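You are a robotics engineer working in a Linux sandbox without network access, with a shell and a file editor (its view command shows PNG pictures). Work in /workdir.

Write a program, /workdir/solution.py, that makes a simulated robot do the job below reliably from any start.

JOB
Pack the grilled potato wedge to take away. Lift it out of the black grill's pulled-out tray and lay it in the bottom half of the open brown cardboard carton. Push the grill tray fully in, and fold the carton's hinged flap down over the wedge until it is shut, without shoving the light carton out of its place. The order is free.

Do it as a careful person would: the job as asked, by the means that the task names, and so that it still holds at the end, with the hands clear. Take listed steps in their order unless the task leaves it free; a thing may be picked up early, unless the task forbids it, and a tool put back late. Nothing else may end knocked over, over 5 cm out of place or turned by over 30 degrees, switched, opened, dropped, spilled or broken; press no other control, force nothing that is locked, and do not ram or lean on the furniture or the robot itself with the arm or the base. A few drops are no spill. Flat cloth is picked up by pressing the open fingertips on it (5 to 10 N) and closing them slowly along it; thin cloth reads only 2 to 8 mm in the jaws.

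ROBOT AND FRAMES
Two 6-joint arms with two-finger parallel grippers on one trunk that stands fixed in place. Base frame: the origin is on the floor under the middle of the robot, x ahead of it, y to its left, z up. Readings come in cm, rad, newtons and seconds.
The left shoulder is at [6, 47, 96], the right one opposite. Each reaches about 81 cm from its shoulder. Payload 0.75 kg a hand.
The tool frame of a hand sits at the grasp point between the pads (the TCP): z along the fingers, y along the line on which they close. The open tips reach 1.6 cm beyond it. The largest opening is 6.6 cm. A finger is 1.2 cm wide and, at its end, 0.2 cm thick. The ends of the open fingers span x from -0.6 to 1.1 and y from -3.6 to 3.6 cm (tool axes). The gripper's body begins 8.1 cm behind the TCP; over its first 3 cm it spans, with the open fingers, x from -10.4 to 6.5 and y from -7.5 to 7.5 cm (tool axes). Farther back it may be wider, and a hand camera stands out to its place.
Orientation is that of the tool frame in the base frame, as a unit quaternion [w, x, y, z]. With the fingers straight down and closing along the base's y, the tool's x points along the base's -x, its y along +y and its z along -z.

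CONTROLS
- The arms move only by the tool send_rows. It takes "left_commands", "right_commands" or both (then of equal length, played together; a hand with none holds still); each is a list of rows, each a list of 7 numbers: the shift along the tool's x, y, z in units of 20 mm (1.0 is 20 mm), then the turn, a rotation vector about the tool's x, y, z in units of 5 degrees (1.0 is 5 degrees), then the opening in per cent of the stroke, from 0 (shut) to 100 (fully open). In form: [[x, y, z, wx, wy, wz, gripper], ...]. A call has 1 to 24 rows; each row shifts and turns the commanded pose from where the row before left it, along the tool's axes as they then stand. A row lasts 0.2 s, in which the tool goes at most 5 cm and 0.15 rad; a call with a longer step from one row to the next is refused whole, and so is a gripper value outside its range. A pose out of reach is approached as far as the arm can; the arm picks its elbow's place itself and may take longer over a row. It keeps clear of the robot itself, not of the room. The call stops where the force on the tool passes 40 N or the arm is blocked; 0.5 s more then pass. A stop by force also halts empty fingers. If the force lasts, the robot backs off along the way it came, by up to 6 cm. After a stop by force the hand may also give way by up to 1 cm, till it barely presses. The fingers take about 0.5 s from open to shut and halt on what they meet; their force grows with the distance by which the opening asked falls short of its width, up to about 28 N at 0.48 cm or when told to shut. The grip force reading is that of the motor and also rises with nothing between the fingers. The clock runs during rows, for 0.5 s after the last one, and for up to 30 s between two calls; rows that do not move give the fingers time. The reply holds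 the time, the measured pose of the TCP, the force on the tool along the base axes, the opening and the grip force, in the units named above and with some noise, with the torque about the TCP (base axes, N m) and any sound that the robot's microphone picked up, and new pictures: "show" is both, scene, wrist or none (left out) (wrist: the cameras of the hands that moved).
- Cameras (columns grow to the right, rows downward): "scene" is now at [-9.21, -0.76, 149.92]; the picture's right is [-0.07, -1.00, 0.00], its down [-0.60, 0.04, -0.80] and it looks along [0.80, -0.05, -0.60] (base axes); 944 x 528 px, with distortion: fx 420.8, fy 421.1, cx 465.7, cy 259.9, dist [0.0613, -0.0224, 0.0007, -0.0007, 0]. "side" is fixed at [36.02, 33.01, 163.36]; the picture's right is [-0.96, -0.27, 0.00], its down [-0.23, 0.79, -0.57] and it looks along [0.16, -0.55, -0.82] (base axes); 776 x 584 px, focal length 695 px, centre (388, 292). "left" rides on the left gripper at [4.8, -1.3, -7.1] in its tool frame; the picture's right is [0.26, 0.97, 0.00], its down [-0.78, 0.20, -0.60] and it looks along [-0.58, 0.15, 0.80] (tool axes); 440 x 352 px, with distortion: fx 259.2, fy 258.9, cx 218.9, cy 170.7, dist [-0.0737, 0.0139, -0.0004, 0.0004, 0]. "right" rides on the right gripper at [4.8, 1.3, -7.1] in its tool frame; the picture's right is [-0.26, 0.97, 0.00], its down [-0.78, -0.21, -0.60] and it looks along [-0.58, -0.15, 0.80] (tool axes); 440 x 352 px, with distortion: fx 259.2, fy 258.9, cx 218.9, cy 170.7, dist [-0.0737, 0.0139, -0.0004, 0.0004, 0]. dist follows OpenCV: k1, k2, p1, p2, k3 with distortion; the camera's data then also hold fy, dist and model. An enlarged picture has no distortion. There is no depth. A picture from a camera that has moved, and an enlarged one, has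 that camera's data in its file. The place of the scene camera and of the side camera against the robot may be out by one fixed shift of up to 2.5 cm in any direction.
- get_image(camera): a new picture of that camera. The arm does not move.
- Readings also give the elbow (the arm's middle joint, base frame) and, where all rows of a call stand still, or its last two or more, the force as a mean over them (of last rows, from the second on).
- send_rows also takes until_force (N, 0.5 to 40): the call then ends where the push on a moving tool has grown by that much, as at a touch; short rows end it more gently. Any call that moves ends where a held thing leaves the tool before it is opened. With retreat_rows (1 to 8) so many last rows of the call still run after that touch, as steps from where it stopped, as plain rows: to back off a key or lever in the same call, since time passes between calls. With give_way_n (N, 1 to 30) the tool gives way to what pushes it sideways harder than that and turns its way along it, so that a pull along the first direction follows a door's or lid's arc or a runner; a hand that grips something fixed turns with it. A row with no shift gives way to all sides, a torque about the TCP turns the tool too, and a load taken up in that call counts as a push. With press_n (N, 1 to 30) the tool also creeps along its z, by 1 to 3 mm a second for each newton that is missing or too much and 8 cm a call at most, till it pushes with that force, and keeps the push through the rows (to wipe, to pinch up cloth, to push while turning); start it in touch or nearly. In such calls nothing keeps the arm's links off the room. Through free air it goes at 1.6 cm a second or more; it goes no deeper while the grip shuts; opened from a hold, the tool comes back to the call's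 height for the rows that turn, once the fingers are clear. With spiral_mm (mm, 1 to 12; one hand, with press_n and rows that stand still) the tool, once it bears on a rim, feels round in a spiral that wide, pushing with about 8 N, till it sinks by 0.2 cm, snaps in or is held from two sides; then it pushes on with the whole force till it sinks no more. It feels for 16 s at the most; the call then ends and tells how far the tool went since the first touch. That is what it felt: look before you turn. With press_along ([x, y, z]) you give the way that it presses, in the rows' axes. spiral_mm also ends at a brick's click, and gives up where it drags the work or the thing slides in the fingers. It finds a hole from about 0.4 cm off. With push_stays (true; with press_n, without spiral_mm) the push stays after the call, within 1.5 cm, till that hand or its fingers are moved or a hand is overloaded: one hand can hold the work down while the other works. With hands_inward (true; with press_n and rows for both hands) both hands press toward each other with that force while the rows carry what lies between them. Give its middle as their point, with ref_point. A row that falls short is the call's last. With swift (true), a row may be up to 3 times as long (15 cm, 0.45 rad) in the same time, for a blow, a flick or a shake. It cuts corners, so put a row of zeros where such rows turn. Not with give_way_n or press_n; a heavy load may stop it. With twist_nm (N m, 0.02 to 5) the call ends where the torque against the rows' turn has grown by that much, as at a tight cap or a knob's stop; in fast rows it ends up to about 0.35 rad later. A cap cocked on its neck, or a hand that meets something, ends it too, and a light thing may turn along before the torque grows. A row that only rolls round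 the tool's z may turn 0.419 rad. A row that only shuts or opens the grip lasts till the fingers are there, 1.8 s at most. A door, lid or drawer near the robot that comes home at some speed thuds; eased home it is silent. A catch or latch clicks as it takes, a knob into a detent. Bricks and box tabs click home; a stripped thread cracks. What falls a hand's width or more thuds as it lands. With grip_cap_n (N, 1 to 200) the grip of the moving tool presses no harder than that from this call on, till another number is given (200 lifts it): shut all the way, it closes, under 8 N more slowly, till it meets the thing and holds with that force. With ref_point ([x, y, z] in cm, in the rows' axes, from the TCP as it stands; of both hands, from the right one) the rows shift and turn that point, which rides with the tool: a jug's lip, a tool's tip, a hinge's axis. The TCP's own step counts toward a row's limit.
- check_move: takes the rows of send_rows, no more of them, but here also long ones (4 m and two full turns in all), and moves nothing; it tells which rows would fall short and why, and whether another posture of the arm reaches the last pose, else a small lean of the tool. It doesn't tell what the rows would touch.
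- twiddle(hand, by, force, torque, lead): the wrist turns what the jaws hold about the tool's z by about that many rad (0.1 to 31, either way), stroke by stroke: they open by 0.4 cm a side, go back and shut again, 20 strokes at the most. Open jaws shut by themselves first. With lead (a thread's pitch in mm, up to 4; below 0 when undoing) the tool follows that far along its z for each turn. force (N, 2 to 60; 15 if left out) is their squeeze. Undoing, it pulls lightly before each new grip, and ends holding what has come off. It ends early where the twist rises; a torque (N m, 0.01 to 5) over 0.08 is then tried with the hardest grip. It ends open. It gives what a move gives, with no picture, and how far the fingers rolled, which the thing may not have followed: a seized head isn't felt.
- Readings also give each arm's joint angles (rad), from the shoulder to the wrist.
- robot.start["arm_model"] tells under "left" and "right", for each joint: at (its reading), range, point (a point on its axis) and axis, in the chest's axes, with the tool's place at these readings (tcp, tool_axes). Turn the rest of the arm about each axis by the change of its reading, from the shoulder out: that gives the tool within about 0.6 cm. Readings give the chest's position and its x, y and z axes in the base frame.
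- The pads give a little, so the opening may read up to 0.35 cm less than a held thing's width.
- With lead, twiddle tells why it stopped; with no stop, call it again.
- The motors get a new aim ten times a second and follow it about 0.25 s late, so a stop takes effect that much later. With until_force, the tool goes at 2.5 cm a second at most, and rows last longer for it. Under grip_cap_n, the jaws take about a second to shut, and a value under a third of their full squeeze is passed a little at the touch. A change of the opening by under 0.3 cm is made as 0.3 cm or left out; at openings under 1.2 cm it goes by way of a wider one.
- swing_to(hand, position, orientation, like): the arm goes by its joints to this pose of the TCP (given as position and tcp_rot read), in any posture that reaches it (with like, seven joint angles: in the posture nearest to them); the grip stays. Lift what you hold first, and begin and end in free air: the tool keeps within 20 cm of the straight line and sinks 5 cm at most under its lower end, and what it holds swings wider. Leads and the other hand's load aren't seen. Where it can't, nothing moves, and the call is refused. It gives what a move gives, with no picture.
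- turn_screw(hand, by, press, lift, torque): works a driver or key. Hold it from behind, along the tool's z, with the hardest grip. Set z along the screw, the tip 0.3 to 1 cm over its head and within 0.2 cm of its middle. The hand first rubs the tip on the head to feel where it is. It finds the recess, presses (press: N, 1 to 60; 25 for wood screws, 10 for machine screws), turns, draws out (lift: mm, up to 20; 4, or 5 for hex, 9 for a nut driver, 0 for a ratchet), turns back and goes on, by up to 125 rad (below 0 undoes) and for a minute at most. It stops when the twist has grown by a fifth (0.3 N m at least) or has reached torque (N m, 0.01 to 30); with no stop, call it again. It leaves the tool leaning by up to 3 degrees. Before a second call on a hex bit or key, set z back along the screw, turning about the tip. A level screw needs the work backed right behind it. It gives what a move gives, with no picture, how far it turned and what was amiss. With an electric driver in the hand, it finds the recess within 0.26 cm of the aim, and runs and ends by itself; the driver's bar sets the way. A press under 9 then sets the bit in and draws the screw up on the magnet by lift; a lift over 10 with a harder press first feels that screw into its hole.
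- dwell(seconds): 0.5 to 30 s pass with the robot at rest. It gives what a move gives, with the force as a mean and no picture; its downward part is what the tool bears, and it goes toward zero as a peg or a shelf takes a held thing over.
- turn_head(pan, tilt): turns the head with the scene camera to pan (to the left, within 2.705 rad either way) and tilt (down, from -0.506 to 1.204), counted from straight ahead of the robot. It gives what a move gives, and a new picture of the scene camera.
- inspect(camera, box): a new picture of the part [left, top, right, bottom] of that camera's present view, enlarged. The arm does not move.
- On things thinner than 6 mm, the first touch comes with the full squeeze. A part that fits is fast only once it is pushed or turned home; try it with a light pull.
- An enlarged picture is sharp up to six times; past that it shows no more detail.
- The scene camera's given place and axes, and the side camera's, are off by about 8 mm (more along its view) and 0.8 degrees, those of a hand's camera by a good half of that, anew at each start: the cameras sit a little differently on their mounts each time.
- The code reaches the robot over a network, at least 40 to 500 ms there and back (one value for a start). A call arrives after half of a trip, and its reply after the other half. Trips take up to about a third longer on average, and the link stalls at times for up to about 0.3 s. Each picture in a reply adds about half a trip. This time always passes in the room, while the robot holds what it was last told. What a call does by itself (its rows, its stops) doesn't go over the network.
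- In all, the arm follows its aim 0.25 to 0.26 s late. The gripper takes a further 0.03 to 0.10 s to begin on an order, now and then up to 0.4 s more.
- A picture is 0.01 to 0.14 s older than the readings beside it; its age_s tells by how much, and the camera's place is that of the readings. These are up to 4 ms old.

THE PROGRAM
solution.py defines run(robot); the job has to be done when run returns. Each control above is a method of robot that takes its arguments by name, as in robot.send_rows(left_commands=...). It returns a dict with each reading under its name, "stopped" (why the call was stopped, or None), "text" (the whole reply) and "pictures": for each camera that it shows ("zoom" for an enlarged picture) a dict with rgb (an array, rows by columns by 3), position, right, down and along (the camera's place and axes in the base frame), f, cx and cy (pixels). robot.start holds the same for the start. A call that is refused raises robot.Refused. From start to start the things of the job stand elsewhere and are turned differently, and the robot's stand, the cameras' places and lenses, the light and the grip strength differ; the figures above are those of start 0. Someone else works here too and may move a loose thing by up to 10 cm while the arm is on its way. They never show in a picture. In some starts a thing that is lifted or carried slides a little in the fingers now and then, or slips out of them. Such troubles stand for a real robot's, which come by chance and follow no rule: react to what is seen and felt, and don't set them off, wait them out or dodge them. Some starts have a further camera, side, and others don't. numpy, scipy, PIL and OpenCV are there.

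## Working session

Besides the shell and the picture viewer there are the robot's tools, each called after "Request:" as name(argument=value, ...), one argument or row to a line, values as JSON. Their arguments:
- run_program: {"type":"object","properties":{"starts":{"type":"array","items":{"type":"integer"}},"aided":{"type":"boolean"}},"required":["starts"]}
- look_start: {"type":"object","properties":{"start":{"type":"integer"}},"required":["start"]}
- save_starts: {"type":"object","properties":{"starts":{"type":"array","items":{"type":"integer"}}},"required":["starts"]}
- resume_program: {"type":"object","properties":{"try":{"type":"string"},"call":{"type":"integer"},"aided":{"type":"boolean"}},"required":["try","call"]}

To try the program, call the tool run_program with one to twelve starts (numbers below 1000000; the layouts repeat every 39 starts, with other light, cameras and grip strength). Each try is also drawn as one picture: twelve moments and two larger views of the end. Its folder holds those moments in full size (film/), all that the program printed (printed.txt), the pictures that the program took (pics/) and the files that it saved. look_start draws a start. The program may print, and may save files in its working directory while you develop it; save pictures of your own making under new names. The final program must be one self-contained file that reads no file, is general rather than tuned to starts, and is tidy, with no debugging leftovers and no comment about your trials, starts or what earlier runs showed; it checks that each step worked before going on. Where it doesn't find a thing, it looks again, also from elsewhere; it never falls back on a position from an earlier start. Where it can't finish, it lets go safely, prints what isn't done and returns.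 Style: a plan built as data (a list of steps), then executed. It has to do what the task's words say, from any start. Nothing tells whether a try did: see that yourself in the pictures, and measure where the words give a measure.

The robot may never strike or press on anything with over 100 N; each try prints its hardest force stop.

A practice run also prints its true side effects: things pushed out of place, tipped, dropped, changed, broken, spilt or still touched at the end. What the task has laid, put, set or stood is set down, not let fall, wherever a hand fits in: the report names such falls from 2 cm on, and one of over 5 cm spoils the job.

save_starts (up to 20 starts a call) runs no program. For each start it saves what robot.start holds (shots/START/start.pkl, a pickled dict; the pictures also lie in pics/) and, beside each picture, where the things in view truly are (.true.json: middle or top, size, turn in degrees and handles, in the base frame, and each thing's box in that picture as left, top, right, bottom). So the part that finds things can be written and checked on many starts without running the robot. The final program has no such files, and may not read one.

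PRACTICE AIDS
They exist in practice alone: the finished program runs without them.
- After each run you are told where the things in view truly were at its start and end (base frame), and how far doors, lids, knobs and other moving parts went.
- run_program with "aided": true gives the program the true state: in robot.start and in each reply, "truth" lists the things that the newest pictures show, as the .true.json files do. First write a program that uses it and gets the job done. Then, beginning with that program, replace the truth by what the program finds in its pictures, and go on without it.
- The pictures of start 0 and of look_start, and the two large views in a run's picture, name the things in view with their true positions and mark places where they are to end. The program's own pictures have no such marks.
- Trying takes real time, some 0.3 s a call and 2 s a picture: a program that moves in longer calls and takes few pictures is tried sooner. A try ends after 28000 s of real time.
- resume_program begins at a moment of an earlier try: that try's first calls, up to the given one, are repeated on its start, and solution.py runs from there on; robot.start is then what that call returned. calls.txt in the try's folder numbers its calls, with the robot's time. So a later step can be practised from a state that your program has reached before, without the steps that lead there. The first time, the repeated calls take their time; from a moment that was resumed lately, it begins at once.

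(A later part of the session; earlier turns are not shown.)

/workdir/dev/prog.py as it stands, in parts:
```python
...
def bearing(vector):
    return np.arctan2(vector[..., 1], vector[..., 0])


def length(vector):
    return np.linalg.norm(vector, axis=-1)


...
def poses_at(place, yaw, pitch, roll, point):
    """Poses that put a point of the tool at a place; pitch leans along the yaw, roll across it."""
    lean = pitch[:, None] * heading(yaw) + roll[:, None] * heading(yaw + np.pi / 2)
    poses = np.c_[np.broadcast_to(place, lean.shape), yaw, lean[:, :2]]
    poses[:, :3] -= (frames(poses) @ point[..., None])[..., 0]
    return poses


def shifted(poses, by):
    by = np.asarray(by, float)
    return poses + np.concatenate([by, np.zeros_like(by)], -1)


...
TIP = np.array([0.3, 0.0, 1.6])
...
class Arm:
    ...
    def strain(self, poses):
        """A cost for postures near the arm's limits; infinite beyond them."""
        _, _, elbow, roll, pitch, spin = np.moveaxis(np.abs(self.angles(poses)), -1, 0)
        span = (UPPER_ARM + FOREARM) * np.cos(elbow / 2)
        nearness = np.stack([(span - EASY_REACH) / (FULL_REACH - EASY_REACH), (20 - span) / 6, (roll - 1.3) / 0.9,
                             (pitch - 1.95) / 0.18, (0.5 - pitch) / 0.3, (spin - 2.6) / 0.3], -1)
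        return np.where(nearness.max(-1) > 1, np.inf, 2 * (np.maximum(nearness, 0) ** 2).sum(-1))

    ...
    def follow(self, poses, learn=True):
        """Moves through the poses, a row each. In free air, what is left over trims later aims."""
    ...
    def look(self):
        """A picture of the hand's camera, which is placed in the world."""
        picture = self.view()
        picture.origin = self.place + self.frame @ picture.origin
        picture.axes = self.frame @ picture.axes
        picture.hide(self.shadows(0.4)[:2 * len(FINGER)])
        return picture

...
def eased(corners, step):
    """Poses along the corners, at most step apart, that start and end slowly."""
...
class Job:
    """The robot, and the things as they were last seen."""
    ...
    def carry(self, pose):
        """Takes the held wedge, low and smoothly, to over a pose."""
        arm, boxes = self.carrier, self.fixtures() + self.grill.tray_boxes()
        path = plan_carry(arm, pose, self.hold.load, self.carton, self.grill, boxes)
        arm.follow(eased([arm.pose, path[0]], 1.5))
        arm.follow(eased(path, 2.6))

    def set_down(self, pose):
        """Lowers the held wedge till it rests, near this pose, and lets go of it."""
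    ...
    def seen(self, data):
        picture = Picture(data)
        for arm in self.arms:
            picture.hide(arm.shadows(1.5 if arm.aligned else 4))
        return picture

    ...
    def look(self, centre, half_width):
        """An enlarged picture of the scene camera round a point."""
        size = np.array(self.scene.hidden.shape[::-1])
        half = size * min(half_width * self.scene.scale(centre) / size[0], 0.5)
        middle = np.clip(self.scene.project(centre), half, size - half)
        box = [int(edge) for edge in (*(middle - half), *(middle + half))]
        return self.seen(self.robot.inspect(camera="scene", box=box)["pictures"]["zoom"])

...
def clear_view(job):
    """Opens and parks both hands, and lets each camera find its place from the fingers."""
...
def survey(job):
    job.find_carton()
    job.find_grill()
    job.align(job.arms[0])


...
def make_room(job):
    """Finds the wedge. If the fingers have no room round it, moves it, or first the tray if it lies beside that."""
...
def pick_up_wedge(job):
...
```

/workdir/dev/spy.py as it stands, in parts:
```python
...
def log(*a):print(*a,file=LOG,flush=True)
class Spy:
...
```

```bash
cd /workdir; cat dev/build.py; echo ------; cat dev/x1.py; echo ------; cat dev/x7.py; echo -----; cat dev/cfg7.json; echo; cat dev/r7.py; echo ----; cat dev/ed.py; ls dev; ls runs | tail -5
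```

```text
import sys
parts=['a_base.py','b_vision.py','c_arm.py','d_plan.py','e_job.py']
src=''.join(open('/workdir/src/'+f).read() for f in parts)
import os
if os.path.exists('/workdir/src/f_run.py'):src+=open('/workdir/src/f_run.py').read()
open('/workdir/dev/prog.py','w').write(src)
if len(sys.argv)>1 and sys.argv[1]=='final':open('/workdir/solution.py','w').write(src)
elif len(sys.argv)>1:open('/workdir/solution.py','w').write(open('/workdir/dev/'+sys.argv[1]).read())
------
import sys;sys.path.insert(0,'/workdir/dev')
from spy import *
NEG=False
def run(robot):
    def wrap(f):
        def g(job):
            log('==',f.__name__);r=f(job)
            if f.__name__=='survey' and NEG:prog.floor_mark(job.look_from_above(job.carrier,job.carton.base,24),job.carton)
            log('   ',f.__name__,r,'carton',short(job.carton),'grill',short(job.grill));return r
        return g
    for k,s in enumerate(prog.PLAN):
        prog.PLAN[k]=dataclasses.replace(s,act=wrap(s.act),check=wrap(s.check))
        if s is prog.SEARCH:prog.SEARCH=prog.PLAN[k]
    wf=prog.floor_mark
    def wof(p,c):
        pickle.dump((p,c,TRUTH.get('potato wedge'),TRUTH.get('floor')),open(f'floor_{CALLS[0]:03d}.pkl','wb'));return wf(p,c)
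    prog.floor_mark=wof
    ff=prog.fit_carton
    def fc(p,c,start,spread,pivot):
        r=ff(p,c,start,spread,pivot)
        if list(spread[:3])==[1,1,0.1]:
            log('> stays',round(r.overlap,2),round(r.matched,2),round(r.carton.differs(c),2))
            if r.overlap<0.86 or r.carton.differs(c)>0.7:pickle.dump((p,c),open(f'stay_{CALLS[0]:03d}.pkl','wb'))
        return r
    prog.fit_carton=fc
    prog.print=lambda *a:(log('PRINT',*a),print(*[str(x)[:110].replace('the ','') for x in a]))
    try:prog.run(Spy(robot))
    except Exception:log(traceback.format_exc());print('failed',traceback.format_exc()[-400:])
------
import sys,random,json,os;sys.path.insert(0,'/workdir/dev')
from spy import *
from prog import *
def W():
    t=TRUTH['potato wedge'];return t
def run(robot):
    job=prog.Job(Spy(robot));arm=job.arms[0]
    cfg=json.load(open('/workdir/dev/cfg7.json'));rng=random.Random(int(robot.start['right_position'][0]*100)+cfg.get('seed',0))
    trials=[t for t in cfg['trials']]*cfg.get('rep',1);rng.shuffle(trials);done=0
    prog.clear_view(job);prog.survey(job)
    def centre():return job.grill.at(-10,2,0)
    for n in range(len(trials)*3):
        if done==len(trials):break
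        T=dict(roll=0.21,force=4,lift=0,pitch=0,side=0,shift=0,aside=0);T.update(trials[done])
        try:
            job.wedge=job.wedge_in(arm.look()) or job.find_wedge();boxes=job.obstacles()
            far=length((job.wedge.foot-centre())[:2])>3.5
            if far:
                a,c,h=best_arm(job,lambda a:plan_catch(a,job.wedge,job.carton,boxes));prog.GRIP_FORCE=4.0;take_hold(job,arm,c,h,1.3)
                d=centre()-job.wedge.foot;d[2]=0.1
                arm.follow(between(arm.pose,shifted(arm.pose,d),0.6),learn=False);arm.grip(PINCH_OPENING);arm.glide(shifted(arm.pose,9*Z));continue
            sides=[T['side']] if T['side'] else [rng.choice((1,-1))]
            for sd in(sides[0],-sides[0]):
                ways=choices([sd],[0],[T['pitch']],[T['roll']],[T['shift']],[T['aside']*sd])
                g,h=best_pinch(arm,job.wedge,job.carton,boxes,np.zeros(1),*ways)
                if g.cost<6:break
            else:log('R noroom');done+=1;continue
            job.wedge=replace(job.wedge,close=True)
            pose=approach(job,arm,g).pose;depth=touch_down(job,arm,pose)
            if T['lift']:arm.follow(shifted(arm.pose,T['lift']*Z)[None],learn=False)
            z0=arm.place[2];prog.GRIP_FORCE=T['force'];arm.grip(0,T['force']);w0=arm.width;z1=arm.place[2]
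            if not arm.holding:raise Setback('empty')
            arm.offset=arm.offset+np.clip(depth,-0.8,0.4)*Z;at=arm.pose
            res=dict(T,side=sd,yaw=round(float(at[3]),2),w0=w0,dz=round(z1-z0,2),depth=round(depth,2),out=0,ws=[],call=CALLS[0]);done+=1
            try:
                arm.follow(shifted(arm.pose,np.array([0.1,0.2,0.35,0.55,0.8,1.1,1.4,1.7,1.95,2.1])[:,None]*g.back/g.back[2]))
                res['out']=1;res['ws'].append(arm.width);P=arm.pose
                if cfg.get('pic'):arm.look()
                for k in range(2):
                    arm.follow(eased(shifted(P,np.array([0*X,9*Y,9*Y-2*X+1.5*Z,-5*Y,0*X])),2.6));res['ws'].append(arm.width)
                res['out']=2
                arm.feel(shifted(at,1.0*Z),-Z,0.3,3)
            except Setback as e:pass
            log('R',json.dumps(res))
        except Setback as e:log('trouble',e)
        for k in range(2):
            try:arm.grip(RELEASE_OPENING);arm.glide(shifted(arm.pose,(job.table+14-arm.pose[2])*Z));break
            except Setback:pass
    print('done',done)
-----
{"trials": [{"roll": 0.08, "force": 2.5}, {"roll": 0.08, "force": 4}, {"roll": 0.08, "force": 6.5}, {"roll": 0.15, "force": 2.5}, {"roll": 0.15, "force": 4}, {"roll": 0.15, "force": 6.5}, {"roll": 0.22, "force": 2.5}, {"roll": 0.22, "force": 4}, {"roll": 0.22, "force": 6.5}, {"roll": 0.29, "force": 2.5}, {"roll": 0.29, "force": 4}, {"roll": 0.29, "force": 6.5}, {"roll": 0.36, "force": 2.5}, {"roll": 0.36, "force": 4}, {"roll": 0.36, "force": 6.5}, {"roll": 0.44, "force": 2.5}, {"roll": 0.44, "force": 4}, {"roll": 0.44, "force": 6.5}, {"lift": 0.15}, {"lift": 0.3}, {"lift": -0.15}, {"lift": -0.15, "roll": 0.1}], "pic": 1}
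import sys,glob,json,collections
for f in sorted(glob.glob('/workdir/runs/%s_start*/log.txt'%sys.argv[1])):
    L=open(f).read().split('\n');R=[json.loads(l[2:]) for l in L if l.startswith('R {')]
    print(f.split('/')[3],len(R),'noroom',sum(l.startswith('R noroom') for l in L),dict(collections.Counter(l[:40] for l in L if l.startswith('trouble'))),[l[12:] for l in L if 'calibrate' in l])
    for r in sorted(R,key=lambda r:(r['lift']!=0,r['roll'],r['force'])):
        print('  r%.2f f%.1f l%.2f p%.2f sh%.1f s%+d y%.1f w%.2f dz%.2f d%.2f #%d'%tuple(r[k] for k in('roll','force','lift','pitch','shift','side','yaw','w0','dz','depth','call')),['LIFT','shake','ok'][r['out']],*r['ws'])
----
def sub(p,a,b):
    p='/workdir/'+p;s=open(p).read();assert s.count(a)==1,(p,a,s.count(a));open(p,'w').write(s.replace(a,b))
def part(p,a,b):
    s=open('/workdir/'+p).read();return s[s.index(a):s.index(b)]
__pycache__
after.py
build.py
cfg.json
cfg7.json
ed.py
final_v30.py
final_v31.py
final_v33.py
final_v36.py
fit0.py
hand_err.pkl
kin.py
lib0.py
loss.py
loss2.py
m1.png
m2.png
m3.png
m4.png
mont.py
picof.py
prog.py
prog_old.py
prog_prev.py
r7.py
spy.py
summ.py
t_carry.py
t_cem.py
t_f0.py
t_f1.py
t_f2.py
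t_feat.py
t_finger.py
t_floor.py
t_fold.py
t_green.py
t_grill0.py
t_hand.py
t_joint.py
t_joint2.py
t_junk.py
t_lag.py
t_near.py
t_plan.py
t_push.py
t_refl.py
t_search.py
t_shape.py
t_sight.py
t_slide.py
t_sweep.py
t_tan.py
t_tint.py
t_vis.py
util.py
w.py
world.py
x1.py
x2.py
x3.py
x4.py
x5.py
x6.py
x7.py
053_start99
054_start100
054_start15
054_start195
054_start90
```

```bash
cd /workdir; python3 dev/r7.py 054 2>&1 | tail -40; cat dev/x4.py | head -80
```

```text
  r0.15 f6.5 l0.00 p0.00 sh0.0 s+1 y2.2 w1.43 dz-0.02 d-0.02 #498 ok 1.43 1.43 1.43
  r0.22 f2.5 l0.00 p0.00 sh0.0 s+1 y2.2 w1.38 dz-0.00 d-0.03 #389 shake 1.35
  r0.22 f4.0 l0.00 p0.00 sh0.0 s+1 y2.2 w1.35 dz-0.00 d-0.03 #452 ok 1.33 1.33 1.33
  r0.22 f6.5 l0.00 p0.00 sh0.0 s+1 y2.4 w1.35 dz0.01 d0.02 #186 ok 1.33 1.33 1.33
  r0.29 f2.5 l0.00 p0.00 sh0.0 s-1 y-1.0 w1.30 dz0.02 d0.01 #910 LIFT
  r0.29 f4.0 l0.00 p0.00 sh0.0 s+1 y2.2 w1.30 dz0.01 d0.07 #421 LIFT
  r0.29 f6.5 l0.00 p0.00 sh0.0 s+1 y2.2 w1.25 dz0.03 d0.02 #780 ok 1.2 1.2 1.2
  r0.36 f2.5 l0.00 p0.00 sh0.0 s-1 y2.4 w1.35 dz0.01 d0.13 #73 LIFT
  r0.36 f4.0 l0.00 p0.00 sh0.0 s+1 y2.4 w1.25 dz0.02 d0.25 #104 LIFT
  r0.36 f6.5 l0.00 p0.00 sh0.0 s-1 y-0.9 w1.17 dz0.02 d0.06 #344 ok 1.12 1.12 1.12
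  r0.44 f2.5 l0.00 p0.00 sh0.0 s+1 y2.3 w1.12 dz0.03 d-0.00 #267 LIFT
  r0.44 f4.0 l0.00 p0.00 sh0.0 s-1 y-1.0 w1.14 dz0.01 d0.08 #575 LIFT
  r0.44 f6.5 l0.00 p0.00 sh0.0 s-1 y-0.8 w1.04 dz0.07 d0.05 #235 LIFT
  r0.10 f4.0 l-0.15 p0.00 sh0.0 s-1 y-0.9 w1.51 dz-0.03 d-0.12 #605 LIFT
  r0.21 f4.0 l-0.15 p0.00 sh0.0 s-1 y-0.8 w1.46 dz-0.10 d-0.06 #136 ok 1.43 1.43 1.43
  r0.21 f4.0 l0.30 p0.00 sh0.0 s-1 y-0.9 w1.17 dz0.28 d0.01 #747 LIFT
  r0.21 f4.0 l0.15 p0.00 sh0.0 s+1 y2.2 w1.22 dz0.12 d0.06 #861 ok 1.22 1.22 1.22
054_start90 22 noroom 0 {} ['right [-0.22  0.67 -0.55  0.38  1.56  0.02] [ 0.39 -0.07 -0.4 ]']
  r0.08 f2.5 l0.00 p0.00 sh0.0 s+1 y0.5 w1.57 dz0.01 d0.04 #869 LIFT
  r0.08 f4.0 l0.00 p0.00 sh0.0 s+1 y0.8 w1.54 dz0.02 d0.02 #199 LIFT
  r0.08 f6.5 l0.00 p0.00 sh0.0 s+1 y0.6 w1.54 dz0.00 d0.06 #667 ok 1.48 1.48 1.48
  r0.15 f2.5 l0.00 p0.00 sh0.0 s+1 y0.7 w1.51 dz-0.09 d0.01 #528 ok 1.48 1.48 1.48
  r0.15 f4.0 l0.00 p0.00 sh0.0 s+1 y0.5 w1.45 dz0.03 d-0.00 #899 ok 1.42 1.42 1.42
  r0.15 f6.5 l0.00 p0.00 sh0.0 s+1 y0.9 w1.45 dz0.03 d-0.01 #75 ok 1.39 1.39 1.39
  r0.22 f2.5 l0.00 p0.00 sh0.0 s+1 y0.7 w1.39 dz-0.03 d-0.03 #396 ok 1.39 1.39 1.39
  r0.22 f4.0 l0.00 p0.00 sh0.0 s+1 y0.8 w1.36 dz0.03 d0.03 #150 ok 1.36 1.36 1.36
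  r0.22 f6.5 l0.00 p0.00 sh0.0 s+1 y0.6 w1.39 dz-0.04 d-0.01 #574 ok 1.39 1.39 1.39
  r0.29 f2.5 l0.00 p0.00 sh0.0 s+1 y0.6 w1.30 dz-0.03 d0.01 #794 ok 1.28 1.28 1.28
  r0.29 f4.0 l0.00 p0.00 sh0.0 s+1 y0.7 w1.30 dz-0.01 d0.01 #440 ok 1.28 1.28 1.28
  r0.29 f6.5 l0.00 p0.00 sh0.0 s+1 y0.8 w1.28 dz0.00 d0.03 #318 ok 1.22 1.22 1.22
  r0.36 f2.5 l0.00 p0.00 sh0.0 s+1 y0.9 w1.25 dz0.01 d-0.03 #121 LIFT
  r0.36 f4.0 l0.00 p0.00 sh0.0 s+1 y0.5 w1.22 dz0.00 d-0.03 #839 LIFT
  r0.36 f6.5 l0.00 p0.00 sh0.0 s+1 y0.8 w1.19 dz0.05 d-0.06 #228 LIFT
  r0.44 f2.5 l0.00 p0.00 sh0.0 s-1 y3.7 w1.28 dz-0.12 d-0.07 #716 LIFT
  r0.44 f4.0 l0.00 p0.00 sh0.0 s+1 y0.8 w1.16 dz0.02 d-0.02 #288 LIFT
  r0.44 f6.5 l0.00 p0.00 sh0.0 s+1 y0.8 w1.10 dz0.03 d0.02 #258 LIFT
  r0.10 f4.0 l-0.15 p0.00 sh0.0 s+1 y0.7 w1.54 dz-0.06 d0.06 #366 LIFT
  r0.21 f4.0 l0.15 p0.00 sh0.0 s+1 y0.7 w1.33 dz0.06 d-0.03 #484 ok 1.33 1.33 1.33
  r0.21 f4.0 l-0.15 p0.00 sh0.0 s+1 y0.6 w1.45 dz-0.12 d0.01 #621 ok 1.45 1.45 1.45
  r0.21 f4.0 l0.30 p0.00 sh0.0 s+1 y0.6 w1.19 dz0.25 d0.00 #749 ok 1.19 1.19 1.19
import sys,random,json;sys.path.insert(0,'/workdir/dev')
from spy import *
from prog import *
def quiet(f,*a):
    try:f(*a);return True
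    except Setback as e:return False
def one(*a):return poses_at(a[0],*[np.array([v],float) for v in a[1:]],TIP)
ONCE=[None]
def send(self,rows,show="none"):
    kw={} if ONCE[0]==self.grip_cap else dict(grip_cap_n=self.grip_cap)
    ONCE[0]=self.grip_cap
    reply=self.robot.send_rows(**{f"{self.side}_commands":rows},show=show,**kw)
    self.note(reply);self.force=reply[f'{self.side}_grip_force']
    if reply["stopped"]:
        self.reset_aim();raise Setback(reply['stopped'])
    return reply
def run(robot):
    job=prog.Job(Spy(robot));arm=job.arms[0]
    try:
        prog.clear_view(job);prog.survey(job)
        prog.Arm.send=send
        home=job.grill.at(-11,0,0)
        for mode,cap in (('rest',4),('circ',4),('jerk',10),('rest',4),('jerk',16),('jerk',200),('jerk',200)):
            w=job.wedge_in(arm.look()) or job.find_wedge()
            opts=[]
            for fl in(0,np.pi):
                pose=arm.unwound(one(w.foot+Z*0.22,w.yaw+fl,0,-np.cos(fl)*0.17))
                opts.append((arm.strain(pose)[0]+12*arm.crowding(pose,2.7,job.obstacles())[0]**2+0.3*abs(arm.angles(pose)[0,5]),fl,pose[0]))
            cost,fl,pose=min(opts)
            if cost>10:print('noroom');return
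            g=prog.approach_wedge(job,arm,w,Move(pose,Z,2.7,0,0))
            if g is None:log('no');continue
            above=shifted(g.pose,1.0*Z);arm.glide(above);arm.feel(above,-Z,0.2,2.5)
            quiet(arm.grip,0,cap);arm.rest(2);w0=arm.width;res=f'{mode} {cap} pinch {w0} {arm.force}'
            if mode=='C':
                quiet(arm.grip,2.2,200);quiet(arm.grip,w0-0.07,200);arm.rest(2);res+=f' pos {arm.width} {arm.force}'
            floor=arm.pose;to=(home-w.foot)*[1,1,0];to*=min(1,3/length(to));n=0;fs=[]
            try:
                for k in(0.15,0.3):arm.follow(shifted(arm.pose,0.15*Z)[None],learn=False)
                arm.glide(shifted(floor,2.3*Z));P=shifted(floor,2.3*Z+to)
                arm.glide(P);n=0.5
                for k in range(6):
                    if mode=='rest':arm.rest(24);n+=5
                    elif mode=='circ':arm.follow(shifted(P,1.2*(heading(np.arange(1,25)*np.pi/12)-X)),learn=False);n+=5
                    else:
                        for e in(-1.5*X,2*Y,-2*Y,1*X,0*X):arm.follow(between(arm.pose,shifted(P,e),2));n+=1
                    if TRUTH['potato wedge']['centre'][2]<83.2:raise Setback('x')
                res+=f' held {arm.width}'
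                arm.glide(shifted(floor,0.2*Z+to))
            except Setback as e:res+=f' LOST after {n} w {arm.width}'
            print(res)
            arm.grip(4.0);arm.glide(shifted(floor,9*Z+to))
    except Exception:log(traceback.format_exc());print('failed',traceback.format_exc()[-300:])
```

```bash
cd /workdir; grep -l "jerk\|LOST after" runs/*/printed.txt | head; for f in $(grep -l "jerk\|LOST after" runs/*/printed.txt); do echo $f; cat $f | head -20; done; python3 dev/r7.py 054 2>&1 | head -36; cat dev/spy.py
```

```text
runs/018_start10/printed.txt
runs/018_start13/printed.txt
runs/018_start3/printed.txt
runs/018_start5/printed.txt
runs/019_start10/printed.txt
runs/019_start13/printed.txt
runs/019_start3/printed.txt
runs/019_start5/printed.txt
runs/018_start10/printed.txt
C pinch 1.4 3.0 pos 1.39 1.7 LOST after 3 w 1.3 [1.9, 2.3, 0.0]
B pinch 1.4 4.5 LOST after 14 w 0.0 [4.5, 3.9, 3.8, 3.2]
C pinch 1.4 4.5 pos 1.43 2.6 LOST after 13 w 1.31 [2.2, 2.3, 2.3, 0.0]
B pinch 1.4 4.1 LOST after 30 w 0.0 [3.5, 4.1, 3.7, 0.1]
C pinch 1.43 2.7 pos 1.43 2.8 LOST after 7 w 1.33 [2.1, 1.9, 1.7, 0.1]
runs/018_start13/printed.txt
C pinch 1.39 5.6 pos 1.41 3.8 LOST after 0 w 1.3 []
B pinch 1.38 5.6 LOST after 26 w 0.0 [4.9, 4.6, 5.0, 5.1]
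C pinch 1.41 3.2 pos 1.42 4.2 LOST after 0 w 1.31 []
B pinch 1.41 6.1 LOST after 4 w 0.0 [5.3, 4.9, 5.2, 0.1]
C pinch 1.38 6.3 pos 1.39 3.1 LOST after 36 w 1.28 [3.6, 3.7, 3.9, 3.4]
runs/018_start3/printed.txt
C pinch 1.37 4.5 pos 1.37 3.8 held 1.37 [3.2, 2.3, 2.9, 3.0]
B pinch 1.37 5.9 held 1.34 [5.4, 5.6, 5.9, 5.9]
C pinch 1.39 3.4 pos 1.39 2.9 LOST after 0 w 1.3 []
B pinch 1.37 6.3 LOST after 25 w 0.0 [3.6, 4.3, 4.5, 4.3]
C pinch 1.39 5.9 pos 1.39 3.7 LOST after 18 w 1.27 [3.8, 3.4, 3.1, 3.4]
runs/018_start5/printed.txt
C pinch 1.43 3.5 pos 1.43 3.4 LOST after 15 w 1.32 [3.8, 2.9, 3.5, 2.9]
B pinch 1.41 3.7 LOST after 0 w 0.0 []
C pinch 1.43 4.1 pos 1.43 3.2 LOST after 11 w 1.32 [3.9, 3.7, 3.8, 3.5]
B pinch 1.43 4.0 LOST after 18 w 0.0 [4.0, 3.7, 4.0, 4.0]
C pinch 1.43 4.4 pos 1.43 3.5 LOST after 34 w 1.32 [3.9, 2.7, 3.4, 3.4]
runs/019_start10/printed.txt
rest 4 pinch 1.4 4.3 held 1.39
circ 4 pinch 1.38 4.5 held 1.26
jerk 10 pinch 1.4 9.9 held 1.23
rest 4 pinch 1.4 3.9 LOST after 0 w 0.0
jerk 16 pinch 1.36 14.8 LOST after 6.5 w 0.0
jerk 200 pinch 1.34 20.3 LOST after 0 w 0.0
jerk 200 pinch 1.36 20.2 held 1.35
runs/019_start13/printed.txt
rest 4 pinch 1.41 4.4 held 1.38
circ 4 pinch 1.39 3.3 held 1.39
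jerk 10 pinch 1.39 8.7 LOST after 17.5 w 0.0
rest 4 pinch 1.38 6.0 held 1.36
jerk 16 pinch 1.34 14.3 LOST after 0 w 0.0
jerk 200 pinch 1.26 32.9 LOST after 0 w 0.0
jerk 200 pinch 1.28 32.6 LOST after 0 w 0.0
runs/019_start3/printed.txt
rest 4 pinch 1.37 4.4 LOST after 15.5 w 0.05
circ 4 pinch 1.39 3.7 held 1.39
jerk 10 pinch 1.32 8.6 LOST after 25.5 w 0.0
rest 4 pinch 1.56 2.9 held 1.56
jerk 16 pinch 1.49 13.9 held 1.42
jerk 200 pinch 1.39 28.3 LOST after 0 w 0.0
jerk 200 pinch 1.42 29.0 LOST after 0 w 0.0
runs/019_start5/printed.txt
rest 4 pinch 1.43 3.9 held 1.43
circ 4 pinch 1.43 3.7 LOST after 25.5 w 0.0
jerk 10 pinch 1.39 8.5 held 1.14
rest 4 pinch 1.43 4.3 held 1.43
jerk 16 pinch 1.36 16.4 held 1.32
jerk 200 pinch 1.3 33.6 LOST after 0 w 0.0
jerk 200 pinch 1.28 33.2 LOST after 0 w 0.0
054_start100 9 noroom 13 {'trouble the right arm was stopped: stopp': 1} ['right [ 0.46 -0.57  0.62 -1.8  -1.49  0.56] [ 0.1  -0.69 -0.32]']
  r0.08 f2.5 l0.00 p0.00 sh0.0 s+1 y-1.8 w1.57 dz0.02 d-0.04 #106 LIFT
  r0.08 f4.0 l0.00 p0.00 sh0.0 s-1 y1.3 w1.57 dz-0.00 d-0.01 #201 LIFT
  r0.08 f6.5 l0.00 p0.00 sh0.0 s+1 y-1.8 w1.51 dz0.00 d0.03 #360 LIFT
  r0.15 f2.5 l0.00 p0.00 sh0.0 s-1 y1.3 w1.45 dz-0.01 d0.06 #139 LIFT
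  r0.15 f4.0 l0.00 p0.00 sh0.0 s-1 y1.3 w1.45 dz0.00 d0.03 #235 LIFT
  r0.15 f6.5 l0.00 p0.00 sh0.0 s+1 y-1.8 w1.42 dz0.01 d-0.02 #326 LIFT
  r0.22 f4.0 l0.00 p0.00 sh0.0 s-1 y1.3 w1.36 dz-0.00 d-0.01 #264 LIFT
  r0.10 f4.0 l-0.15 p0.00 sh0.0 s-1 y1.3 w1.54 dz-0.05 d-0.04 #171 LIFT
  r0.21 f4.0 l-0.15 p0.00 sh0.0 s-1 y1.3 w1.42 dz-0.08 d0.00 #295 LIFT
054_start15 11 noroom 0 {'trouble the right arm was stopped: stopp': 16, 'trouble empty': 35} ['right [-0.49  0.87 -0.7   1.79  1.67 -3.28] [ 1.67 -0.07 -0.38]']
  r0.08 f2.5 l0.00 p0.00 sh0.0 s-1 y0.2 w1.57 dz0.01 d0.01 #353 LIFT
  r0.08 f6.5 l0.00 p0.00 sh0.0 s-1 y0.3 w1.51 dz-0.03 d0.05 #77 ok 1.48 1.48 1.48
  r0.15 f6.5 l0.00 p0.00 sh0.0 s-1 y0.2 w1.42 dz-0.01 d-0.00 #383 LIFT
  r0.22 f6.5 l0.00 p0.00 sh0.0 s-1 y0.3 w1.36 dz0.01 d-0.04 #152 LIFT
  r0.29 f2.5 l0.00 p0.00 sh0.0 s-1 y0.2 w1.28 dz0.04 d-0.01 #323 LIFT
  r0.29 f4.0 l0.00 p0.00 sh0.0 s-1 y0.2 w1.28 dz0.02 d0.01 #293 LIFT
  r0.36 f4.0 l0.00 p0.00 sh0.0 s-1 y0.3 w1.22 dz0.01 d-0.01 #183 LIFT
  r0.36 f6.5 l0.00 p0.00 sh0.0 s-1 y0.2 w0.75 dz0.05 d-0.40 #410 LIFT
  r0.44 f4.0 l0.00 p0.00 sh0.0 s-1 y0.3 w1.07 dz0.07 d0.02 #215 LIFT
  r0.44 f6.5 l0.00 p0.00 sh0.0 s-1 y0.3 w1.04 dz0.01 d0.04 #123 LIFT
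  r0.21 f4.0 l-0.15 p0.00 sh0.0 s-1 y0.3 w1.39 dz-0.01 d-0.02 #246 ok 1.39 1.39 1.39
054_start195 22 noroom 0 {'trouble empty': 1} ['right [ 2.   -1.3   1.41 -4.12 -2.97 -3.27] [-2.2  -0.56 -0.23]']
  r0.08 f2.5 l0.00 p0.00 sh0.0 s-1 y-0.9 w1.56 dz-0.00 d0.02 #634 LIFT
  r0.08 f4.0 l0.00 p0.00 sh0.0 s-1 y-0.9 w1.53 dz-0.01 d-0.03 #545 LIFT
  r0.08 f6.5 l0.00 p0.00 sh0.0 s-1 y-0.8 w1.51 dz0.01 d-0.11 #298 ok 1.46 1.46 1.46
  r0.15 f2.5 l0.00 p0.00 sh0.0 s-1 y-1.0 w1.46 dz0.04 d-0.03 #940 LIFT
  r0.15 f4.0 l0.00 p0.00 sh0.0 s-1 y-1.0 w1.43 dz-0.00 d0.02 #663 ok 1.43 1.43 1.43
  r0.15 f6.5 l0.00 p0.00 sh0.0 s+1 y2.2 w1.43 dz-0.02 d-0.02 #498 ok 1.43 1.43 1.43
  r0.22 f2.5 l0.00 p0.00 sh0.0 s+1 y2.2 w1.38 dz-0.00 d-0.03 #389 shake 1.35
  r0.22 f4.0 l0.00 p0.00 sh0.0 s+1 y2.2 w1.35 dz-0.00 d-0.03 #452 ok 1.33 1.33 1.33
  r0.22 f6.5 l0.00 p0.00 sh0.0 s+1 y2.4 w1.35 dz0.01 d0.02 #186 ok 1.33 1.33 1.33
  r0.29 f2.5 l0.00 p0.00 sh0.0 s-1 y-1.0 w1.30 dz0.02 d0.01 #910 LIFT
  r0.29 f4.0 l0.00 p0.00 sh0.0 s+1 y2.2 w1.30 dz0.01 d0.07 #421 LIFT
  r0.29 f6.5 l0.00 p0.00 sh0.0 s+1 y2.2 w1.25 dz0.03 d0.02 #780 ok 1.2 1.2 1.2
  r0.36 f2.5 l0.00 p0.00 sh0.0 s-1 y2.4 w1.35 dz0.01 d0.13 #73 LIFT
"""dev harness: wraps robot and prog functions to log to log.txt / log.pkl"""
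import sys,pickle,time,traceback,functools,dataclasses
sys.path.insert(0,'/workdir/dev')
import numpy as np, prog
np.set_printoptions(precision=2,suppress=True,linewidth=220)
LOG=open('log.txt','w');TRUTH={};CALLS=[0]
def log(*a):print(*a,file=LOG,flush=True)
class Spy:
    def __init__(s,robot):
        s._r=robot;s.start=robot.start;s.Refused=robot.Refused;s.last={};s.note('start',robot.start,{})
    def note(s,name,r,kw):
        extra=[l for l in r['text'].split('\n') if not l.startswith(('left_','right_','chest','head','clock','right joints','left joints')) and l.strip()] if name=='send_rows' else []
        for t in r.get('truth',[]) or []:TRUTH['floor' if 'top' in t else t['name']]=t
        st=[]
        for n,k in(('potato wedge','centre'),('floor','top'),('floor','yaw'),('burger box lid','now'),('grill tray','now')):
            if n in TRUTH and s.last.get((n,k))!=TRUTH[n][k]:s.last[n,k]=TRUTH[n][k];st.append(f'{n[-5:]}.{k}={TRUTH[n][k]}')
        h='left' if 'left_commands' in kw else 'right'
        if name=='send_rows':log(f'  #{CALLS[0]} {r["clock"]} {h[0]} n{len(kw[h+"_commands"])}',np.array(r[h+'_position']),'F',np.array(r[h+'_ft_force']).round(),'w',r[h+'_width'],r[h+'_grip_force'],r['stopped'] or '',extra or '',*st)
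        else:log(f'  #{CALLS[0]} {name}',*st)
    def __getattr__(s,name):
        f=getattr(s._r,name)
        def g(**kw):
            r=f(**kw);CALLS[0]+=1;s.note(name,r,kw);return r
        return g
def short(v):
    if dataclasses.is_dataclass(v):return type(v).__name__+'('+', '.join(short(getattr(v,f.name)) for f in dataclasses.fields(v))+')'
    if isinstance(v,(tuple,list)):return '('+', '.join(short(x) for x in v)+')'
    if isinstance(v,(float,np.floating)):return f'{v:.2f}' if abs(v)>.2 else f'{v:.3f}'
    return str(v)
def trace(owner,*names):
    for name in names:
        def mk(f,name):
            @functools.wraps(f)
            def g(*a,**k):
                t=time.process_time()
                try:r=f(*a,**k)
                except Exception as e:log('!',name,repr(e));raise
                log('>',name,short(r),f'[{time.process_time()-t:.1f}s]');return r
            return g
        if hasattr(owner,name):setattr(owner,name,mk(getattr(owner,name),name))
trace(prog,'finger_offset','search_carton','sight_carton','locate_grill','tray_travel','plan_grasp','plan_view','approach','plan_catch','plan_sweep','plan_slide','plan_push')
trace(prog,'floor_mark');trace(prog.Job,'carton_stays','wedge_in','seen_again');trace(prog,'plan_rake');trace(prog.Arm,'feel')
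_pf=prog.plan_folding
def pf(arm,c,b,f):
    r=_pf(arm,c,b,f);log('> plan_folding',arm.side,f,round(r[0],2),r[1][0],r[1][-1]);return r
prog.plan_folding=pf
_pc=prog.plan_carry
def pc(arm,end,*a):
    r=_pc(arm,end,*a);log('> plan_carry',len(r),r[0],r[len(r)//2],r[-1],'end',end,'offset',arm.offset);return r
prog.plan_carry=pc

_cal=prog.Arm.calibrate
def cal(a,p,f):
    _cal(a,p,f);log('> calibrate',a.side,np.degrees(a.bias),a.offset)
prog.Arm.calibrate=cal
```

```bash
cd /workdir; ls runs/019_start10 runs/054_start90; ls runs/054_start90/pics | head -30; cat dev/mont.py; python3 -c "import mujoco" 2>&1; cat shots/0/pics/*scene*.true.json 2>/dev/null | head -60
```

```text
runs/019_start10:
calls.txt
film
film.png
log.txt
pics
printed.txt
solution.py

runs/054_start90:
calls.txt
film
film.png
log.txt
pics
printed.txt
solution.py
000_left.json
000_left.png
000_right.json
000_right.png
000_scene.json
000_scene.png
000_side.json
000_side.png
003_right.json
003_right.png
007_left.json
007_left.png
008_scene.json
008_scene.png
009_zoom.json
009_zoom.png
010_scene.json
010_scene.png
011_zoom.json
011_zoom.png
019_zoom.json
019_zoom.png
020_right.json
020_right.png
022_right.json
022_right.png
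023_right.json
023_right.png
024_zoom.json
024_zoom.png
import sys
from PIL import Image, ImageDraw
def mont(files,out,cols,w,labels=None):
    ims=[Image.open(f).convert('RGB') if isinstance(f,str) else f for f in files]
    h=int(w*ims[0].height/ims[0].width)
    rows=(len(ims)+cols-1)//cols
    M=Image.new('RGB',(cols*w,rows*h))
    for i,im in enumerate(ims):
        im=im.resize((w,h),Image.LANCZOS)
        ImageDraw.Draw(im).text((3,3),labels[i] if labels else str(files[i])[-40:],fill=(255,255,0))
        M.paste(im,((i%cols)*w,(i//cols)*h))
    M.save(out)
if __name__=='__main__':
    mont(sys.argv[4:],sys.argv[1],int(sys.argv[2]),int(sys.argv[3]))
{"time_s": 0.0, "things": [{"name": "potato wedge", "centre": [56.2, -23.2, 82.7], "size": [6.8, 1.7, 1.5], "yaw": 135.0, "tilt": 0, "foot_top_z": [82.0, 83.5], "box": [539, 320, 558, 338]}, {"name": "burger box", "top": [49.1, 3.9, 80.2], "size": [10.8, 10.8], "yaw": -72.0}, {"name": "grill tray", "centre": [50.2, -35.2, 82.2], "handles": [[40.1, -36.2, 83.2]], "moves": "slides", "axis": [-1.0, -0.07, 0.0], "now": 17.0, "shut_open": [0.0, 19.0], "box": [518, 299, 720, 400]}, {"name": "burger box lid", "centre": [59.8, 7.5, 89.0], "handles": [[60.1, 7.6, 96.6]], "moves": "turns", "axis": [-0.32, 0.95, 0.0], "pivot": [55.4, 6.0, 83.6], "now": 110.2, "shut_open": [0.0, 165.0], "box": [390, 270, 448, 340]}, {"name": "burger box", "centre": [49.1, 3.9, 81.8], "size": [13.0, 13.0, 3.6], "yaw": -72.0, "tilt": 0, "foot_top_z": [80.0, 83.6], "box": [394, 327, 470, 395]}, {"name": "white cheese piece", "centre": [48.0, 20.0, 81.5], "size": [4.5, 4.0, 3.0], "yaw": -90.0, "tilt": 0, "foot_top_z": [80.0, 83.0], "box": [339, 359, 365, 383]}]}
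```

```bash
cd /workdir; cat dev/t_shape.py | head -40; cat dev/x3.py | head -50; grep -h "wedge.centre" runs/05[23]_start*/log.txt 2>/dev/null | sed 's/.*wedge.centre=//' | awk '{print $3}' | sort | uniq -c | sort -rn | head
```

```text
from fit0 import *
from mont import mont
np.set_printoptions(precision=2,suppress=True,linewidth=170)
pics=[]
for s in (5,12,13):
    L=pickle.load(open(f'/workdir/runs/004_start{s}/log.pkl','rb'))
    pics+= [(r['pictures']['zoom'],truev(L[0][1]['truth'])) for t,r in L if t=='carton']
for s in (0,1,3,4,7,8,10,11,14,15,16,17,18,19):
    pics.append((load(s)['pictures']['side'],truev(truth(s))))
sig=np.array([3,3,2,.03,.002,.015,.015,.015])
S=dict(SH);vs=[]
for p,v0 in pics:
    F=feats(p['rgb']);m=(F[0]>0.26).astype(np.float32)
    R=np.zeros(m.shape,np.uint8)
    for P in carton(v0): cv2.fillConvexPoly(R,cv2.convexHull(proj(p,P).astype(np.int32)),1)
    c=cv2.matchTemplate(np.pad(m*2-1,100),R.astype(np.float32),cv2.TM_CCORR);dy,dx=np.array(np.unravel_index(c.argmax(),c.shape))-100
    d=np.linalg.norm(v0[:3]-p['position'])/p['f'];v=v0.copy();v[:3]+=d*(dx*p['right']+dy*p['down']);vs.append(v)
keys=['base','r','lrim','ltop','ld','lc','tabw','tabl','hinge']
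for it in range(4):
    out=[fit(p,v,sig,p['position'],S,reaches=(10,5,3,2) if it==0 else (3,2)) for (p,_),v in zip(pics,vs)]
    v0=np.array([o[0] for o in out])
    def R(x):
        S2={**S,**dict(zip(keys,x[:len(keys)]))};V=x[len(keys):].reshape(-1,8)
        return np.concatenate([np.r_[o[1](v,S2),(v-a)/sig] for o,v,a in zip(out,V,vs)])
    r=least_squares(R,np.r_[[S[k] for k in keys],v0.ravel()],loss='soft_l1',f_scale=.5,max_nfev=6,x_scale=np.r_[np.ones(len(keys))*.3,np.tile(sig,len(pics))])
    S.update(zip(keys,r.x[:len(keys)]));vs=list(r.x[len(keys):].reshape(-1,8));print({k:round(float(v),2) for k,v in S.items()},np.median(np.abs(r.fun)))
ims=[]
for (p,t),v,o in zip(pics,vs,out):
    print((v-t)[:3],np.degrees((v-t)[3:]))
    u=view(p,np.concatenate(carton(v)),v[5:],p['position']);c=(u.min(0)+u.max(0));h=(u.max(0)-u.min(0)).max()*1.1
    ims.append(draw(p,v,p['position'],o[2],S,2).crop((c[0]-h,c[1]-h,c[0]+h,c[1]+h)))
mont(ims[:9],'/workdir/dev/m1.png',3,640,['']*20)
import sys,random,json;sys.path.insert(0,'/workdir/dev')
from spy import *
from prog import *
def quiet(f,*a):
    try:f(*a);return True
    except Setback as e:return False
def W():
    t=TRUTH['potato wedge'];return f"{t['centre']} t{t.get('tilt')}"
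def one(*a):return poses_at(a[0],*[np.array([v],float) for v in a[1:]],TIP)
def run(robot):
    job=prog.Job(Spy(robot));arm=job.arms[0]
    cfg=json.load(open('/workdir/dev/cfg.json'))
    try:
        prog.clear_view(job);prog.survey(job)
        for mode,d in cfg['trials']:
            w=job.wedge_in(arm.look()) or job.find_wedge()
            opts=[]
            for fl in(0,np.pi):
                pose=arm.unwound(one(w.foot+Z*0.22,w.yaw+fl,0,-np.cos(fl)*0.17))
                opts.append((arm.strain(pose)[0]+12*arm.crowding(pose,2.7,job.obstacles())[0]**2+0.3*abs(arm.angles(pose)[0,5]),fl,pose[0]))
            cost,fl,pose=min(opts)
            if cost>10:print('noroom');return
            g=prog.approach_wedge(job,arm,w,Move(pose,Z,2.7,0,0))
            if g is None:log('no');continue
            above=shifted(g.pose,1.0*Z);arm.glide(above);arm.feel(above,-Z,0.2,2.5)
            quiet(arm.grip,0,4);w0=arm.width;floor=arm.tip[2]-0.22;res=f'{mode} {d} pinch {w0}'
            try:
                for k in(0.15,0.3):arm.follow(shifted(arm.pose,0.15*Z)[None],learn=False)
                arm.glide(shifted(arm.pose,1.8*Z))
                G=job.grill;side=1 if np.sin(arm.pose[3])>-0.3 else -1;yaw=G.yaw+side*np.pi/2
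                spot=G.at(-11,17.8-d,0);spot[2]=floor+0.15
                P=arm.unwound(one(spot,yaw,side*0.25,-np.cos(fl)*0.17))[0]
                arm.follow(between(arm.pose,shifted(P,2.3*Z),2.5));arm.settle(shifted(P,2.3*Z),0.2);res+=f' over {W()} {arm.width}'
                arm.glide(shifted(P,1.3*Z));arm.look()
                if mode=='a':r=arm.feel(shifted(P,1.3*Z),-Z,0.9,2)
                else:
                    arm.follow(shifted(P,1.05*Z)[None]);arm.follow(shifted(P,0.85*Z)[None]);arm.grip(2.4);res+=f' open {W()}';arm.look()
                    r=arm.feel(shifted(P,0.85*Z),-Z,0.3,2);quiet(arm.grip,0,4)
                arm.look();res+=f' r{r:.2f} deep {arm.width} {W()}'
                arm.glide(shifted(P,2.3*Z));P=shifted(P,2.3*Z-7*Y);arm.glide(P);ws=[arm.width];res+=' depth %.2f'%(arm.read_place[2]-TRUTH['potato wedge']['centre'][2])
                for k in range(8):
                    for e in(-1.5*X,2*Y,-2*Y,0*X):
                        arm.follow(between(arm.pose,shifted(P,e),2))
                        if arm.width!=ws[-1]:ws.append(arm.width)
                res+=f' held {ws}'
                arm.feel(shifted(P,-1.2*Z),-Z,0.3,2)
            except Setback as e:res+=' LOST'
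            print(res)
            arm.grip(4.0);arm.glide(shifted(arm.pose,9*Z))
    except Exception:log(traceback.format_exc());print('failed',traceback.format_exc()[-300:])
     47 81.0]
     34 80.6]
     30 82.7]
     12 81.1]
     10 85.3]
     10 82.8]
     10 81.2]
     10 80.7]
      9 85.2]
      8 85.1]
```

```bash
cd /workdir; grep -n "^R " runs/054_start90/log.txt | head -5; ls runs/054_start90/pics/*right.png | sed -n 1,30p
```

```text
120:R {"roll": 0.15, "force": 6.5, "lift": 0, "pitch": 0, "side": 1, "shift": 0, "aside": 0, "yaw": 0.87, "w0": 1.45, "dz": 0.03, "depth": -0.01, "out": 2, "ws": [1.39, 1.39, 1.39], "call": 75}
158:R {"roll": 0.36, "force": 2.5, "lift": 0, "pitch": 0, "side": 1, "shift": 0, "aside": 0, "yaw": 0.86, "w0": 1.25, "dz": 0.01, "depth": -0.03, "out": 0, "ws": [], "call": 121}
212:R {"roll": 0.22, "force": 4, "lift": 0, "pitch": 0, "side": 1, "shift": 0, "aside": 0, "yaw": 0.83, "w0": 1.36, "dz": 0.03, "depth": 0.03, "out": 2, "ws": [1.36, 1.36, 1.36], "call": 150}
251:R {"roll": 0.08, "force": 4, "lift": 0, "pitch": 0, "side": 1, "shift": 0, "aside": 0, "yaw": 0.82, "w0": 1.54, "dz": 0.02, "depth": 0.02, "out": 0, "ws": [], "call": 199}
287:R {"roll": 0.36, "force": 6.5, "lift": 0, "pitch": 0, "side": 1, "shift": 0, "aside": 0, "yaw": 0.79, "w0": 1.19, "dz": 0.05, "depth": -0.06, "out": 0, "ws": [], "call": 228}
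runs/054_start90/pics/000_right.png
runs/054_start90/pics/003_right.png
runs/054_start90/pics/020_right.png
runs/054_start90/pics/022_right.png
runs/054_start90/pics/023_right.png
runs/054_start90/pics/030_right.png
runs/054_start90/pics/036_right.png
runs/054_start90/pics/040_right.png
runs/054_start90/pics/060_right.png
runs/054_start90/pics/065_right.png
runs/054_start90/pics/071_right.png
runs/054_start90/pics/075_right.png
runs/054_start90/pics/091_right.png
runs/054_start90/pics/116_right.png
runs/054_start90/pics/119_right.png
runs/054_start90/pics/125_right.png
runs/054_start90/pics/129_right.png
runs/054_start90/pics/150_right.png
runs/054_start90/pics/154_right.png
runs/054_start90/pics/159_right.png
runs/054_start90/pics/163_right.png
runs/054_start90/pics/177_right.png
runs/054_start90/pics/203_right.png
runs/054_start90/pics/207_right.png
runs/054_start90/pics/212_right.png
runs/054_start90/pics/216_right.png
runs/054_start90/pics/237_right.png
runs/054_start90/pics/240_right.png
runs/054_start90/pics/245_right.png
runs/054_start90/pics/248_right.png
```

```bash
cd /workdir; cat > dev/x8.py <<'E'
import sys,random,json,os;sys.path.insert(0,'/workdir/dev')
from spy import *
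from prog import *
def run(robot):
    job=prog.Job(Spy(robot));arm=job.arms[0];prog.GRIP_FORCE=6.0
    prog.clear_view(job);prog.survey(job);prog.make_room(job);prog.pick_up_wedge(job)
    log('hold',job.hold,arm.pose,job.wedge)
    P=np.array([38,-18,108.]);sight=P-job.scene.origin;yaw=bearing(sight);el=np.arctan2(-sight[2],length(sight[:2]))
    job.robot.turn_head(pan=float(yaw),tilt=float(el))
    job.scene=job.seen(job.robot.get_image(camera='scene')['pictures']['scene'])
    arm.follow(eased([arm.pose,shifted(arm.pose,10*Z)],2))
    k=round((arm.pose[3]-yaw)/np.pi);y0=yaw+k*np.pi;s=np.cos(k*np.pi)
    for dy,p,r in((0,-s*el,0),(0,-s*el*0.8,0),(0,-s*el*1.15,0),(-np.sign(y0)*np.pi/2,0,-np.sign(y0)*s*el)):
        pose=poses_at(P,np.array([y0+dy]),np.array([p]),np.array([r]),TIP)[0]
        log('pose',pose,arm.strain(pose[None]))
        try:arm.follow(eased([arm.pose,pose],2))
        except Setback as e:log('x',e);break
        job.look(arm.tip,6)
    job.carry(job.taken_at);job.set_down(job.taken_at)
E
python3 dev/build.py x8.py
```

```text
(no output)
```

Request:
run_program(
  starts=[90],
  aided=true,
)

```text
start 90: the program ran to its end; ended at 133 s after 97 calls; force stops 0; side effects: none; picture: runs/055_start90/film.png
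truly, at the start (base frame, cm): potato wedge middle [40.0, -30.6, 82.7], turned 57.0 degrees; burger box top [30.4, 3.8, 80.2], turned -97.0 degrees; grill tray middle [35.2, -35.2, 82.2], slid to 17.0 (shut 0.0, open 19.0); burger box lid middle [41.6, 2.4, 89.0], turned to 110.2 degrees (shut 0.0, open 165.0); mince toast middle [38.0, 77.0, 97.8], turned -20.0 degrees; glass plate middle [38.0, 77.0, 96.7], turned -90.0 degrees; baking tray middle [48.5, 77.5, 96.2], turned 0.0 degrees; white cheese piece middle [33.0, 20.0, 81.5], turned -90.0 degrees; tongs middle [57.2, 77.9, 97.5], turned -20.0 degrees; olive tongs middle [61.6, 20.4, 90.7], turned -85.0 degrees; food box middle [57.8, 78.5, 98.9], turned 0.0 degrees; olive tongs arm middle [59.7, 18.5, 88.8], turned to -0.0 degrees (shut 0.0, open 7.0); tongs arm middle [59.2, 79.5, 97.4], turned to -0.0 degrees (shut 0.0, open 15.0); pail lid middle [60.8, 13.4, 95.9], turned -90.0 degrees; party grill middle [56.5, -34.0, 84.6], turned -86.0 degrees; olives pail middle [61.0, 16.8, 87.5], turned -28.0 degrees
truly, at the end (base frame, cm): potato wedge middle [35.1, -28.6, 82.7], turned 55.0 degrees; burger box top [30.4, 3.8, 80.2], turned -97.0 degrees; grill tray middle [35.2, -35.2, 82.2], slid to 17.05 (shut 0.0, open 19.0); burger box lid middle [41.6, 2.4, 89.0], turned to 110.2 degrees (shut 0.0, open 165.0); party grill middle [56.5, -34.0, 84.6], turned -86.0 degrees; burger box middle [30.4, 3.8, 81.8], turned -97.0 degrees; waffle iron lid middle [58.2, -3.5, 86.5], turned to -0.0 degrees (shut 0.0, open 84.0); waffle iron middle [57.8, -3.5, 83.0], turned -90.0 degrees; mince toast middle [38.0, 77.0, 97.8], turned -20.0 degrees; glass plate middle [38.0, 77.0, 96.7], turned -90.0 degrees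; waffle iron plug middle [28.8, -1.5, 55.1], turned 115.0 degrees; baking tray middle [48.5, 77.5, 96.2], turned 0.0 degrees; white cheese piece middle [33.0, 20.0, 81.5], turned -90.0 degrees; olive tongs middle [61.6, 20.4, 90.7], turned -85.0 degrees; tongs middle [57.2, 77.9, 97.5], turned -20.0 degrees; olive tongs arm middle [59.7, 18.5, 88.8], turned to -0.0 degrees (shut 0.0, open 7.0)
truly, parts that move: grill tray slides from 0 (shut) to 190 (open) mm: 170 at the start, 168.9 to 170.5 on the way, 170.5 at the end; burger box lid turns from 0 (shut) to 165 (open) degrees: 110.2 at the start, 110.2 to 110.2 on the way, 110.2 at the end; olive tongs arm turns from 0 (shut) to 7 (open) degrees: -0 at the start, -0 to -0 on the way, -0 at the end; tongs arm turns from 0 (shut) to 15 (open) degrees: -0 at the start, -0 to -0 on the way, -0 at the end; grill switch turns from -26 (shut) to 26 (open) degrees: -26 at the start, -26 to -26 on the way, -26 at the end; waffle iron lid turns from 0 (shut) to 84 (open) degrees: -0 at the start, -0 to -0 on the way, -0 at the end
```

```bash
cd /workdir; ls runs/055_start90/pics/*zoom.png | tail -4; python3 dev/mont.py dev/m1.png 2 700 $(ls runs/055_start90/pics/*zoom.png | tail -4); grep "^pose\|^hold" runs/055_start90/log.txt
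```

```text
runs/055_start90/pics/023_zoom.png
runs/055_start90/pics/060_zoom.png
runs/055_start90/pics/062_zoom.png
runs/055_start90/pics/063_zoom.png
hold Hold(pitch=np.float64(0.0), roll=np.float64(-0.21), shift=np.float64(0.0)) [ 34.75 -28.35  84.94   0.99   0.17  -0.12] Wedge(foot=array([ 35.01, -28.86,  81.11]), yaw=np.float64(0.9772658921601192), seen=np.float64(6.485216557260219), close=False)
pose [ 39.15 -18.38 109.09  -0.32  -0.62   0.2 ] [inf]
```

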